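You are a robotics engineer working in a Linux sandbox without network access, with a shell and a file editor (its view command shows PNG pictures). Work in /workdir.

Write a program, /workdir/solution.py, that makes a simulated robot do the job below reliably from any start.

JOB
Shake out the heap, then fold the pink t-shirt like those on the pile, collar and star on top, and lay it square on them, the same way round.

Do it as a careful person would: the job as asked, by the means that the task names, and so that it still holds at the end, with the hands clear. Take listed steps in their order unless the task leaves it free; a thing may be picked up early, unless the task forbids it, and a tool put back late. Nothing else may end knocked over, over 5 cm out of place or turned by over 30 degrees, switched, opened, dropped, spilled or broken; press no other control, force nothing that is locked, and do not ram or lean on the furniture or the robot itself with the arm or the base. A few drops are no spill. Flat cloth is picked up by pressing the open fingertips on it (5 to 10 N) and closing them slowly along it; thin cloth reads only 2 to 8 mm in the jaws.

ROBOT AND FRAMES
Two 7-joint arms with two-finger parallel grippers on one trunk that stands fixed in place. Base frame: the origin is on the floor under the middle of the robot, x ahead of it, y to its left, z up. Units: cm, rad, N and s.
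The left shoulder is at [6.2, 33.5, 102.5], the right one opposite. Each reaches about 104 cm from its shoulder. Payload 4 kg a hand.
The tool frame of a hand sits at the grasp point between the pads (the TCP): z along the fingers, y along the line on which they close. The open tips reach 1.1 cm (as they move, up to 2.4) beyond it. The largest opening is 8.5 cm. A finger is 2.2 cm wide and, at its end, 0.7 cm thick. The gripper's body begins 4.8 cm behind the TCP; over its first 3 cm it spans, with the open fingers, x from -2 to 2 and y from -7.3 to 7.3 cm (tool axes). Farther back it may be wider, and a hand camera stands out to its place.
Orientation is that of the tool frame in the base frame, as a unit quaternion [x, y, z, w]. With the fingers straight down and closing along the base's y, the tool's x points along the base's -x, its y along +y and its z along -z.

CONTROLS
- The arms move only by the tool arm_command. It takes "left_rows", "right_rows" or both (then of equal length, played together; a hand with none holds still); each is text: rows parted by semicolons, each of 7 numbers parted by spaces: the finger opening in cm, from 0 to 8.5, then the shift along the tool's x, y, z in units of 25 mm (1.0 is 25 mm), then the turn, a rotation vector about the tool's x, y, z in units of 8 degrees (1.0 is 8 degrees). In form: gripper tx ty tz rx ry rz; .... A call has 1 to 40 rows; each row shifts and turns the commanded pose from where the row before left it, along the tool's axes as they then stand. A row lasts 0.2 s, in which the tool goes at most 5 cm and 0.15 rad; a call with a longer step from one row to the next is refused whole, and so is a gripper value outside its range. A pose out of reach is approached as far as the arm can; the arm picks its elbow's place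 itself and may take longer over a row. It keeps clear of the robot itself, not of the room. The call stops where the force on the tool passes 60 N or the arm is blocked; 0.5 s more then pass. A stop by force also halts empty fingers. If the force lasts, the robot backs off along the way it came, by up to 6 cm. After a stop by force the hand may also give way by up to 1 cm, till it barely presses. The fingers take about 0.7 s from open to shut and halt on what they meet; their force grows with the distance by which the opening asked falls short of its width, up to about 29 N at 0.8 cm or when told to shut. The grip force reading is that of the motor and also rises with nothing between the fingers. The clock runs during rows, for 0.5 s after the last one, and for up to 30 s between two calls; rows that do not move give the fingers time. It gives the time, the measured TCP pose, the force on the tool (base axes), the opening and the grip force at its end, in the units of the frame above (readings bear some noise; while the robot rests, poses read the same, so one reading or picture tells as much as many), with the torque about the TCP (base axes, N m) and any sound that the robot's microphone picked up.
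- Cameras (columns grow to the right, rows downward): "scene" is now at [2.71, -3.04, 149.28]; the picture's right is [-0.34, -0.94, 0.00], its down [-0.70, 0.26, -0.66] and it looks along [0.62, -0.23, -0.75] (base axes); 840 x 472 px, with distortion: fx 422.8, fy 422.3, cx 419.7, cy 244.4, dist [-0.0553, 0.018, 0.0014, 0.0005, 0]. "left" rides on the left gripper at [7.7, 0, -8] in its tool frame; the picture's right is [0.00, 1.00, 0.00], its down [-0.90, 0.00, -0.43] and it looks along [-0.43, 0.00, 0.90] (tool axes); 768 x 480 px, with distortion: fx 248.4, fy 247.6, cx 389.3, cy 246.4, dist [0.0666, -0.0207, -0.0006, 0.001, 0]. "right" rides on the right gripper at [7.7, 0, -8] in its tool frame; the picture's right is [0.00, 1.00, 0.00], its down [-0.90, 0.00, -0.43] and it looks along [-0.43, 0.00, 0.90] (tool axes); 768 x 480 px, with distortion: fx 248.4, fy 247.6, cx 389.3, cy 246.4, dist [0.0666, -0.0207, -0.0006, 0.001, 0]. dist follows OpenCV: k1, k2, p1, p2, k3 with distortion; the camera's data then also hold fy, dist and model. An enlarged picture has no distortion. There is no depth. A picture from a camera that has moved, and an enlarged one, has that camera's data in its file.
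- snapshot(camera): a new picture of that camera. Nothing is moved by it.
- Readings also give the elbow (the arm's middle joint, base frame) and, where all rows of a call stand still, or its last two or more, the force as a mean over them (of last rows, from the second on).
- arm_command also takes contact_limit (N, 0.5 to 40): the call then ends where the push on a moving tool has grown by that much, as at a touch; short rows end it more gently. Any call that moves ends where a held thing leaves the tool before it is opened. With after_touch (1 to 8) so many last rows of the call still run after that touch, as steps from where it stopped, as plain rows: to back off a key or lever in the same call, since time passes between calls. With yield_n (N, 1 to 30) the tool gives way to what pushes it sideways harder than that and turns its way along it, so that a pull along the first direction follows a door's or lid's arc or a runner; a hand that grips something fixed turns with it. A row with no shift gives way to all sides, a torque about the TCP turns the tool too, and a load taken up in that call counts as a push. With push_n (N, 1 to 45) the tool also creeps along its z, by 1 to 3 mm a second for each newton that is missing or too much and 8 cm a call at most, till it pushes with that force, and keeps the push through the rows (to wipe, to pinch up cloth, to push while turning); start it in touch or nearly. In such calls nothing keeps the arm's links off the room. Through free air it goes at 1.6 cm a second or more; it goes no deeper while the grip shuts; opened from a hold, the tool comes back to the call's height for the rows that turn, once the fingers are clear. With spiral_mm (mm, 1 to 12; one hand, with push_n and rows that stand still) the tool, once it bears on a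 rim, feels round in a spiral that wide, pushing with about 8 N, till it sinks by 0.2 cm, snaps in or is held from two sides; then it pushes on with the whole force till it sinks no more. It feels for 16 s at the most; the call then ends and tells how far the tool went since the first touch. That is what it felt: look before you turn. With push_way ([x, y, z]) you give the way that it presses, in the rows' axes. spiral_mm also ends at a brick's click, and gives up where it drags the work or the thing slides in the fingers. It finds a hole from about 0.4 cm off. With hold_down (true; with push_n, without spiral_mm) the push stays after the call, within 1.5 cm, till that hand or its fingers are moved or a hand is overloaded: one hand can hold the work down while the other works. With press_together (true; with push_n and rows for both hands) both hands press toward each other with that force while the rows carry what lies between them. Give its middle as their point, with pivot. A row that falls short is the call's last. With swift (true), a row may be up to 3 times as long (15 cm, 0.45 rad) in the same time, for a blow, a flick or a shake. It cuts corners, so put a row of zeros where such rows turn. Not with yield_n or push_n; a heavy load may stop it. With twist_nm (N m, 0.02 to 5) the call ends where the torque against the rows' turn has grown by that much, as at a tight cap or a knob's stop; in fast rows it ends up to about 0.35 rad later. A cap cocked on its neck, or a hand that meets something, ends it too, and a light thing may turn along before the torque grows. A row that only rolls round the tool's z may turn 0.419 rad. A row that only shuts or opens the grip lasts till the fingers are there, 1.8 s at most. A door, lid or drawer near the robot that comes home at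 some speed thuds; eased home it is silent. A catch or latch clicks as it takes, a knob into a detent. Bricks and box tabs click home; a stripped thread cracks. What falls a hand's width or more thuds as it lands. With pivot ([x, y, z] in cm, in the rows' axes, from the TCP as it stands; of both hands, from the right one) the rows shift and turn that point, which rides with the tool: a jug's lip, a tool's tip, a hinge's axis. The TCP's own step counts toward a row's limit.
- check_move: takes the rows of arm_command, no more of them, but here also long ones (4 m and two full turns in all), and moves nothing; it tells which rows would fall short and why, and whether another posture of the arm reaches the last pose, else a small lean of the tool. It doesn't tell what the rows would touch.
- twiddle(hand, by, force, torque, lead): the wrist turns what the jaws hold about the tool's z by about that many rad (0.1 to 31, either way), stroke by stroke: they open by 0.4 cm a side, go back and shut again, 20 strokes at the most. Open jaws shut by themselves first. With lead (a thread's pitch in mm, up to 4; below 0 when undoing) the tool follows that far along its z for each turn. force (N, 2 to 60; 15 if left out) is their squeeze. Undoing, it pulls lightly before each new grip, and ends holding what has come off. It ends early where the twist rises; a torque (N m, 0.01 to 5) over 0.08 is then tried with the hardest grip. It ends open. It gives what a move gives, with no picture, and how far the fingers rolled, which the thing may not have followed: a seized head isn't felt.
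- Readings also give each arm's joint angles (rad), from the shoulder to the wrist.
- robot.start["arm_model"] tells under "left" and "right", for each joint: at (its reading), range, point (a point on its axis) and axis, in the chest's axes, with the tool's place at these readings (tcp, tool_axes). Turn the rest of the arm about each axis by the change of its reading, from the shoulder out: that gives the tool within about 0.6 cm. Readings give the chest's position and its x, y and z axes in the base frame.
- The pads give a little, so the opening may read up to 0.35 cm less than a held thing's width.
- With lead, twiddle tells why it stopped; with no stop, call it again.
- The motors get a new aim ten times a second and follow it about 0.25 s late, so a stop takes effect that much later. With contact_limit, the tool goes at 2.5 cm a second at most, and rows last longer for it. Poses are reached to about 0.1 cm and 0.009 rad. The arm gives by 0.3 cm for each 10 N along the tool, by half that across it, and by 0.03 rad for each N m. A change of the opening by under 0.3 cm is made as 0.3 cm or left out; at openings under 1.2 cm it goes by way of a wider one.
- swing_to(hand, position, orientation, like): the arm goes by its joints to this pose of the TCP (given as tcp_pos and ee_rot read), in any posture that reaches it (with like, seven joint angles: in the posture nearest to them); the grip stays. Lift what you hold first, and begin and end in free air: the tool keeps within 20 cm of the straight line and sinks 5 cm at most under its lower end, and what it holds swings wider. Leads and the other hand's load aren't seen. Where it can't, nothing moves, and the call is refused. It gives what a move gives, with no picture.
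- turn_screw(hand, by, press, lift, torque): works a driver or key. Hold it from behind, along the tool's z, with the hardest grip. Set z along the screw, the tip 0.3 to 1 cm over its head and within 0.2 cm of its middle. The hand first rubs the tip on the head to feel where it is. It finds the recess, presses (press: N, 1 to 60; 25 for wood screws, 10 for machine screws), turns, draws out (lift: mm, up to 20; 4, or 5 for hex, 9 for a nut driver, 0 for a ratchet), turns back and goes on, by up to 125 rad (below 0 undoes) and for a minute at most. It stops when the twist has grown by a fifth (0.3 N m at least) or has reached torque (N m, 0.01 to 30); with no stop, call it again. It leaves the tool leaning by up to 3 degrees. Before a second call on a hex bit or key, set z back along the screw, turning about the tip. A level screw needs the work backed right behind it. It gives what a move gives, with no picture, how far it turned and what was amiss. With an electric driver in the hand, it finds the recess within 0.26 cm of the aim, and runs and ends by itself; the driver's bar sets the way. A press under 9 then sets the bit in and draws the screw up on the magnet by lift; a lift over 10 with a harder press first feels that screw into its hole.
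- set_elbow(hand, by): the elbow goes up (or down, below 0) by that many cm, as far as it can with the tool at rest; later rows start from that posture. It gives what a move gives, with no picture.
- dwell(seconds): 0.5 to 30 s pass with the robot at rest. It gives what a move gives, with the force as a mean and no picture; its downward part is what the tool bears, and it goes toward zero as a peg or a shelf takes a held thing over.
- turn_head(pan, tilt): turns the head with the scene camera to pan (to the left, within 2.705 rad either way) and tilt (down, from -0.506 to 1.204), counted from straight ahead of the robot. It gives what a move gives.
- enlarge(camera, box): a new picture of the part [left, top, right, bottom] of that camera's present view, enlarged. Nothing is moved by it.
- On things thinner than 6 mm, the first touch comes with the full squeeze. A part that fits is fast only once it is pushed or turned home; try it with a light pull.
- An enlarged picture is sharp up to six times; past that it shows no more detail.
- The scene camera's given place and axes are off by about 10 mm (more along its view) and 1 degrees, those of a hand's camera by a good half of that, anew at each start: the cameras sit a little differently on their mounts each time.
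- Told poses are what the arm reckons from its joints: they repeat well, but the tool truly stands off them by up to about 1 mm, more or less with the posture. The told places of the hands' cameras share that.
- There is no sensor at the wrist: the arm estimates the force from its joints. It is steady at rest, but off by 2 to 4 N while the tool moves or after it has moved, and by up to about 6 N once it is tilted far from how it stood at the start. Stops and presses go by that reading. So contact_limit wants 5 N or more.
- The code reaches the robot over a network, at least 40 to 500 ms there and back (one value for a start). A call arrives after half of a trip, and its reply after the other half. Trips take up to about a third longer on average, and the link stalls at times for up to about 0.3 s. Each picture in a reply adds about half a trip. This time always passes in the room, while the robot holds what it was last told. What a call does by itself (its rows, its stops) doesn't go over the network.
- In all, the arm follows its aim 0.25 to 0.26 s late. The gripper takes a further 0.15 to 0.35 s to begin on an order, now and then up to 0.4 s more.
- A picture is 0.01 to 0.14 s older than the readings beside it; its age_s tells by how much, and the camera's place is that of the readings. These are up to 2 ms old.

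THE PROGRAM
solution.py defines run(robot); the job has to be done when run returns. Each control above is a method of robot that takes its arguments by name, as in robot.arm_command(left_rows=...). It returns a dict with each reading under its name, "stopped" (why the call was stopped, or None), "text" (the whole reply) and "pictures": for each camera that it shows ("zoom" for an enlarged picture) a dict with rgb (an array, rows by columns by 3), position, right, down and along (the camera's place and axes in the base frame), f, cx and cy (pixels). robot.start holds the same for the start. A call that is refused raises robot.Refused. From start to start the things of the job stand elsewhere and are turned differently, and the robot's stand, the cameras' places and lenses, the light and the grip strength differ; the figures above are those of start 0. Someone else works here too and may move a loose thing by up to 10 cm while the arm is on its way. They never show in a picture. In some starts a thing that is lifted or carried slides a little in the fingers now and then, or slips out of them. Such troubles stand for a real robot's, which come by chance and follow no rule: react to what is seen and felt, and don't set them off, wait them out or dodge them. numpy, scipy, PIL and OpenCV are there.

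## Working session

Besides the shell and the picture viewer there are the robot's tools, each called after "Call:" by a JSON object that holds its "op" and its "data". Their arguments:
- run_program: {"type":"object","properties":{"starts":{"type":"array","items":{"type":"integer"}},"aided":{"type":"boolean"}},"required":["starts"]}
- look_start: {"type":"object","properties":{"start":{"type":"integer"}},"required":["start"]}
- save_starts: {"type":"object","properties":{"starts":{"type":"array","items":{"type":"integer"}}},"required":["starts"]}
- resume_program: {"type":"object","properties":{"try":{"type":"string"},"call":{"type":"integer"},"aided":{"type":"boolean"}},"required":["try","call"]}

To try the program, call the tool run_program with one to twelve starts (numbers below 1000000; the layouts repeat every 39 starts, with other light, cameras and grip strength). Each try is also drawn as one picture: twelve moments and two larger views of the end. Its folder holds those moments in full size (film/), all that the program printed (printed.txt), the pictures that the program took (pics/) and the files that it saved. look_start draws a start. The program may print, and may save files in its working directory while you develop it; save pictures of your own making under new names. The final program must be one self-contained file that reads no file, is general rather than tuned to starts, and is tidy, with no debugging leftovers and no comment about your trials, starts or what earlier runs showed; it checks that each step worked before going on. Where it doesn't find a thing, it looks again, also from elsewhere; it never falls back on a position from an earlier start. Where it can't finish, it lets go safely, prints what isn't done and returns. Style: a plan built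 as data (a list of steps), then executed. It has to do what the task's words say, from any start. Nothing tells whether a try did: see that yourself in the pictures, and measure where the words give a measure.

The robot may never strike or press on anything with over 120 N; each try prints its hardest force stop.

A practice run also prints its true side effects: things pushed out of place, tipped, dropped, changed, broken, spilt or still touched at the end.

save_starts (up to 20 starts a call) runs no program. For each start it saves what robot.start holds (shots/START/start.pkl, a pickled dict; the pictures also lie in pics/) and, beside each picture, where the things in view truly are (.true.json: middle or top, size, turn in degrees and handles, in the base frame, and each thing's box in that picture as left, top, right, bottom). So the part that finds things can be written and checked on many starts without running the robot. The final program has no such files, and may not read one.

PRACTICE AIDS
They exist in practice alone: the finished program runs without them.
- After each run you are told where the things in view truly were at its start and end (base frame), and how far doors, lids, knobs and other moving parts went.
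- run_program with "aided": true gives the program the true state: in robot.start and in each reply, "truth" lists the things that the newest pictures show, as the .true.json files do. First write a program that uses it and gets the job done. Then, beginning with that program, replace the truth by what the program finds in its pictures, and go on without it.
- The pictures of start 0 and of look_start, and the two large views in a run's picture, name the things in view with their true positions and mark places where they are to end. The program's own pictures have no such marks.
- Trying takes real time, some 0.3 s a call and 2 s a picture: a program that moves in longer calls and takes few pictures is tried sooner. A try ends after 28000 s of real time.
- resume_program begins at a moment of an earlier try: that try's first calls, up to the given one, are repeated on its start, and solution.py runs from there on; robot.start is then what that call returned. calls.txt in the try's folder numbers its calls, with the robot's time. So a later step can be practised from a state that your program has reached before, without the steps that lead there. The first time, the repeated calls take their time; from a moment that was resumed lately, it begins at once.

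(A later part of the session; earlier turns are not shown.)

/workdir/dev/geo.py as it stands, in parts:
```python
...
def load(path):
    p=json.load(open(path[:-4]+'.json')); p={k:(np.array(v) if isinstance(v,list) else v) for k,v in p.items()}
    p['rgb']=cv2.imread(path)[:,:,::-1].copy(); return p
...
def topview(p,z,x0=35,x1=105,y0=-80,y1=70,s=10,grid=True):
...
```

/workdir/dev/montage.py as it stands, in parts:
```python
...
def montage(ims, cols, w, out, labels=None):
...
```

View /workdir/view/a.png

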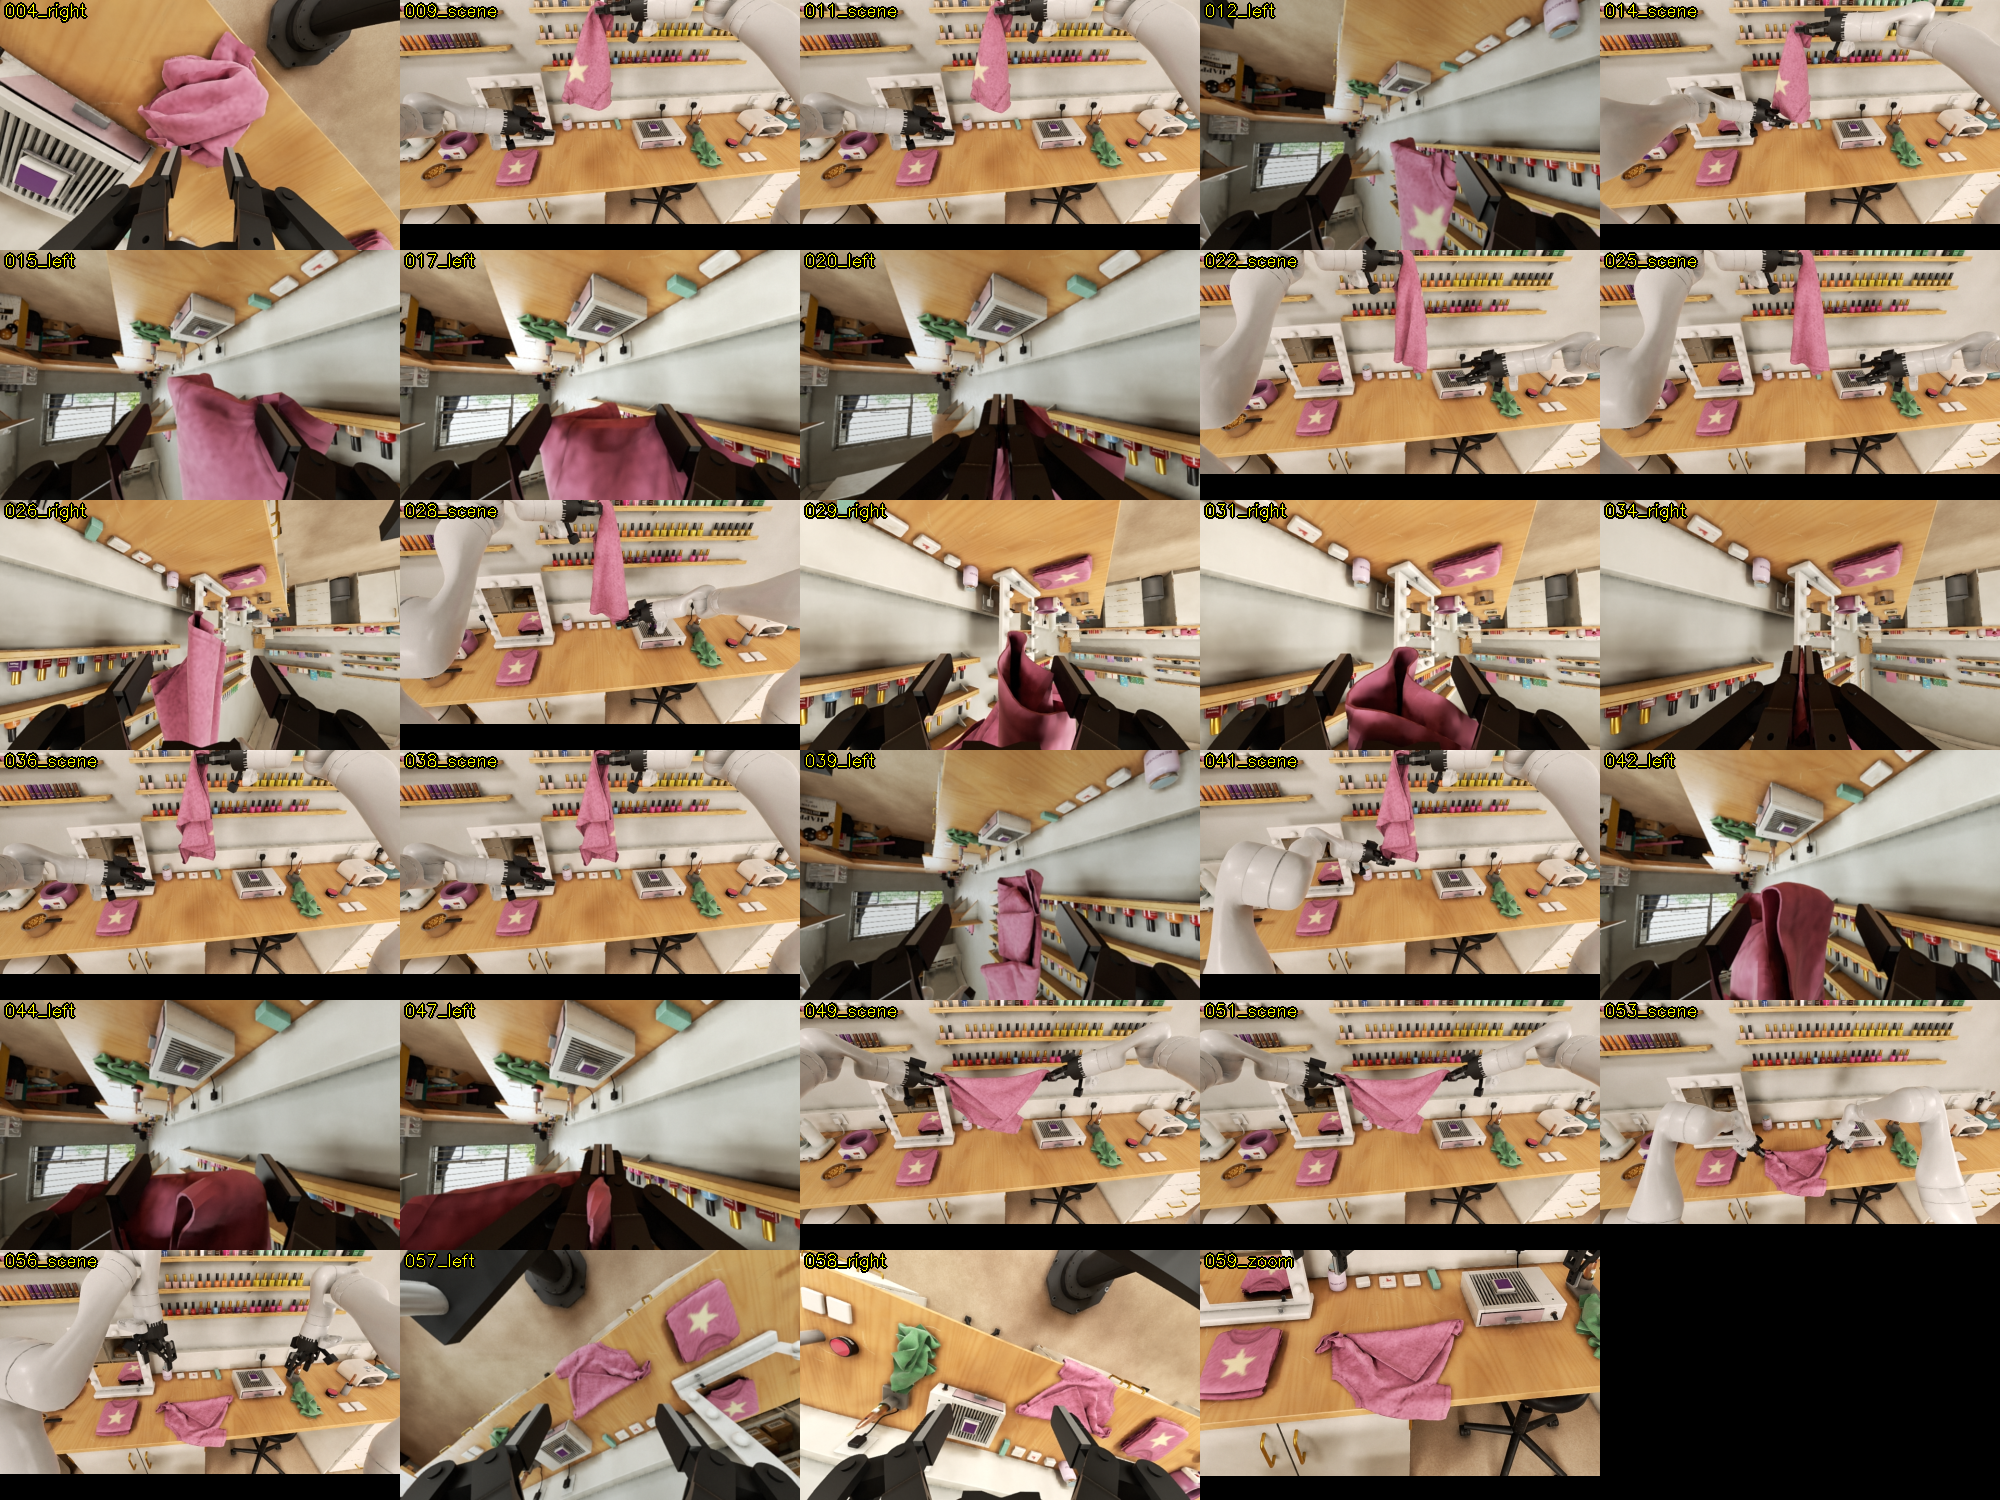

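```bash
cd /workdir; python3 - <<'E'
import sys,glob; sys.path.insert(0,'dev')
from geo import *; from montage import *
ims=[]
for s in (5,0,9):
    f=sorted(glob.glob(f'runs/004_start{s}/pics/*_zoom.png'))[-1]; p=load(f); print(p['rgb'].shape,p['f'])
    ims.append(topview(p,77.5,42,85,-32,28,11))
for s in (5,0,9):
    f=sorted(glob.glob(f'runs/004_start{s}/pics/*_scene.png'))[-3]; im=cv2.imread(f); ims.append(im[110:330,270:570])
montage(ims,3,660,'view/a.png')
import re
for s in (0,9):
  for l in open(f'runs/004_start{s}/printed.txt'):
    if 'TRUTH' in l:
        t=eval(l[9:]); last=(t['own_corners'],t['neck'])
    if 'length' in l: print(s,last,l.strip()[:60])
E
```

```text
(475, 840, 3) 693.2
(475, 840, 3) 811.8
(475, 840, 3) 647.6
0 ([[65.0, -1.9, 123.8], [68.3, -0.4, 124.5], [62.9, 1.9, 142.1], [65.2, -7.9, 127.5]], [73.9, 1.3, 142.4]) tip [ 66.61234568  -2.02222222 124.6       ] length 25.42000
0 ([[64.9, -1.9, 107.3], [68.2, -0.5, 108.0], [62.8, 1.8, 125.6], [65.2, -8.1, 111.0]], [73.9, 1.3, 125.9]) tip [ 69.55763501  -5.65196875 106.2       ] length 27.26999
0 ([[64.1, -7.1, 152.0], [65.9, -5.3, 150.9], [63.9, -14.9, 120.4], [68.9, -4.2, 119.6]], [62.7, -10.9, 113.3]) tip [ 62.31258278  -8.85562914 112.6       ] length 37.37000
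0 ([[64.2, -7.1, 147.4], [66.0, -5.3, 146.4], [64.0, -15.1, 115.8], [69.1, -4.6, 115.0]], [62.9, -11.2, 108.8]) tip [ 62.84946397  -8.73533211 107.4       ] length 37.94999
0 ([[60.8, 1.4, 122.6], [69.1, -5.5, 120.2], [65.0, -7.3, 137.5], [61.3, -4.2, 136.3]], [63.5, -6.9, 148.5]) tip [ 69.02773723  -3.36642336 119.8       ] length 30.19999
0 ([[61.2, 1.5, 111.0], [69.0, -5.6, 108.5], [65.0, -7.2, 125.7], [61.3, -4.2, 124.5]], [63.5, -6.9, 136.8]) tip [ 69.7529519   -4.74394092 107.4       ] length 30.84999
9 ([[64.0, -3.6, 131.3], [65.1, -4.0, 139.7], [63.2, -5.6, 128.7], [62.8, 2.4, 117.6]], [74.4, -7.8, 123.1]) tip [ 66.75409836  -0.24918033 118.2       ] length 31.71999
9 ([[64.0, -3.4, 121.2], [65.1, -4.0, 129.5], [63.2, -5.4, 118.6], [62.7, 2.4, 107.5]], [74.1, -7.8, 112.9]) tip [ 68.50441374  -1.64316383 107.4       ] length 32.41999
9 ([[60.9, -14.6, 124.2], [62.5, -11.1, 110.0], [65.7, -8.8, 112.8], [65.3, -7.5, 148.0]], [64.1, -4.4, 134.9]) tip [ 65.79020979 -10.28251748 110.2       ] length 39.73999
9 ([[60.7, -14.6, 122.0], [62.6, -11.1, 107.8], [65.6, -8.5, 110.6], [65.3, -7.6, 145.8]], [64.2, -4.4, 132.7]) tip [ 64.78466234 -10.58791894 107.8       ] length 39.95
9 ([[69.3, -10.8, 130.6], [62.7, -6.9, 147.3], [65.2, -4.4, 151.3], [63.3, 2.5, 110.3]], [62.6, -6.9, 130.2]) tip [ 66.7963964   -1.32252252 111.        ] length 38.97999
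9 ([[69.2, -10.7, 127.5], [62.7, -6.9, 144.3], [65.3, -4.4, 148.3], [63.1, 2.4, 107.3]], [62.5, -6.9, 127.1]) tip [ 65.83497082  -1.16738625 107.4       ] length 39.60999
```

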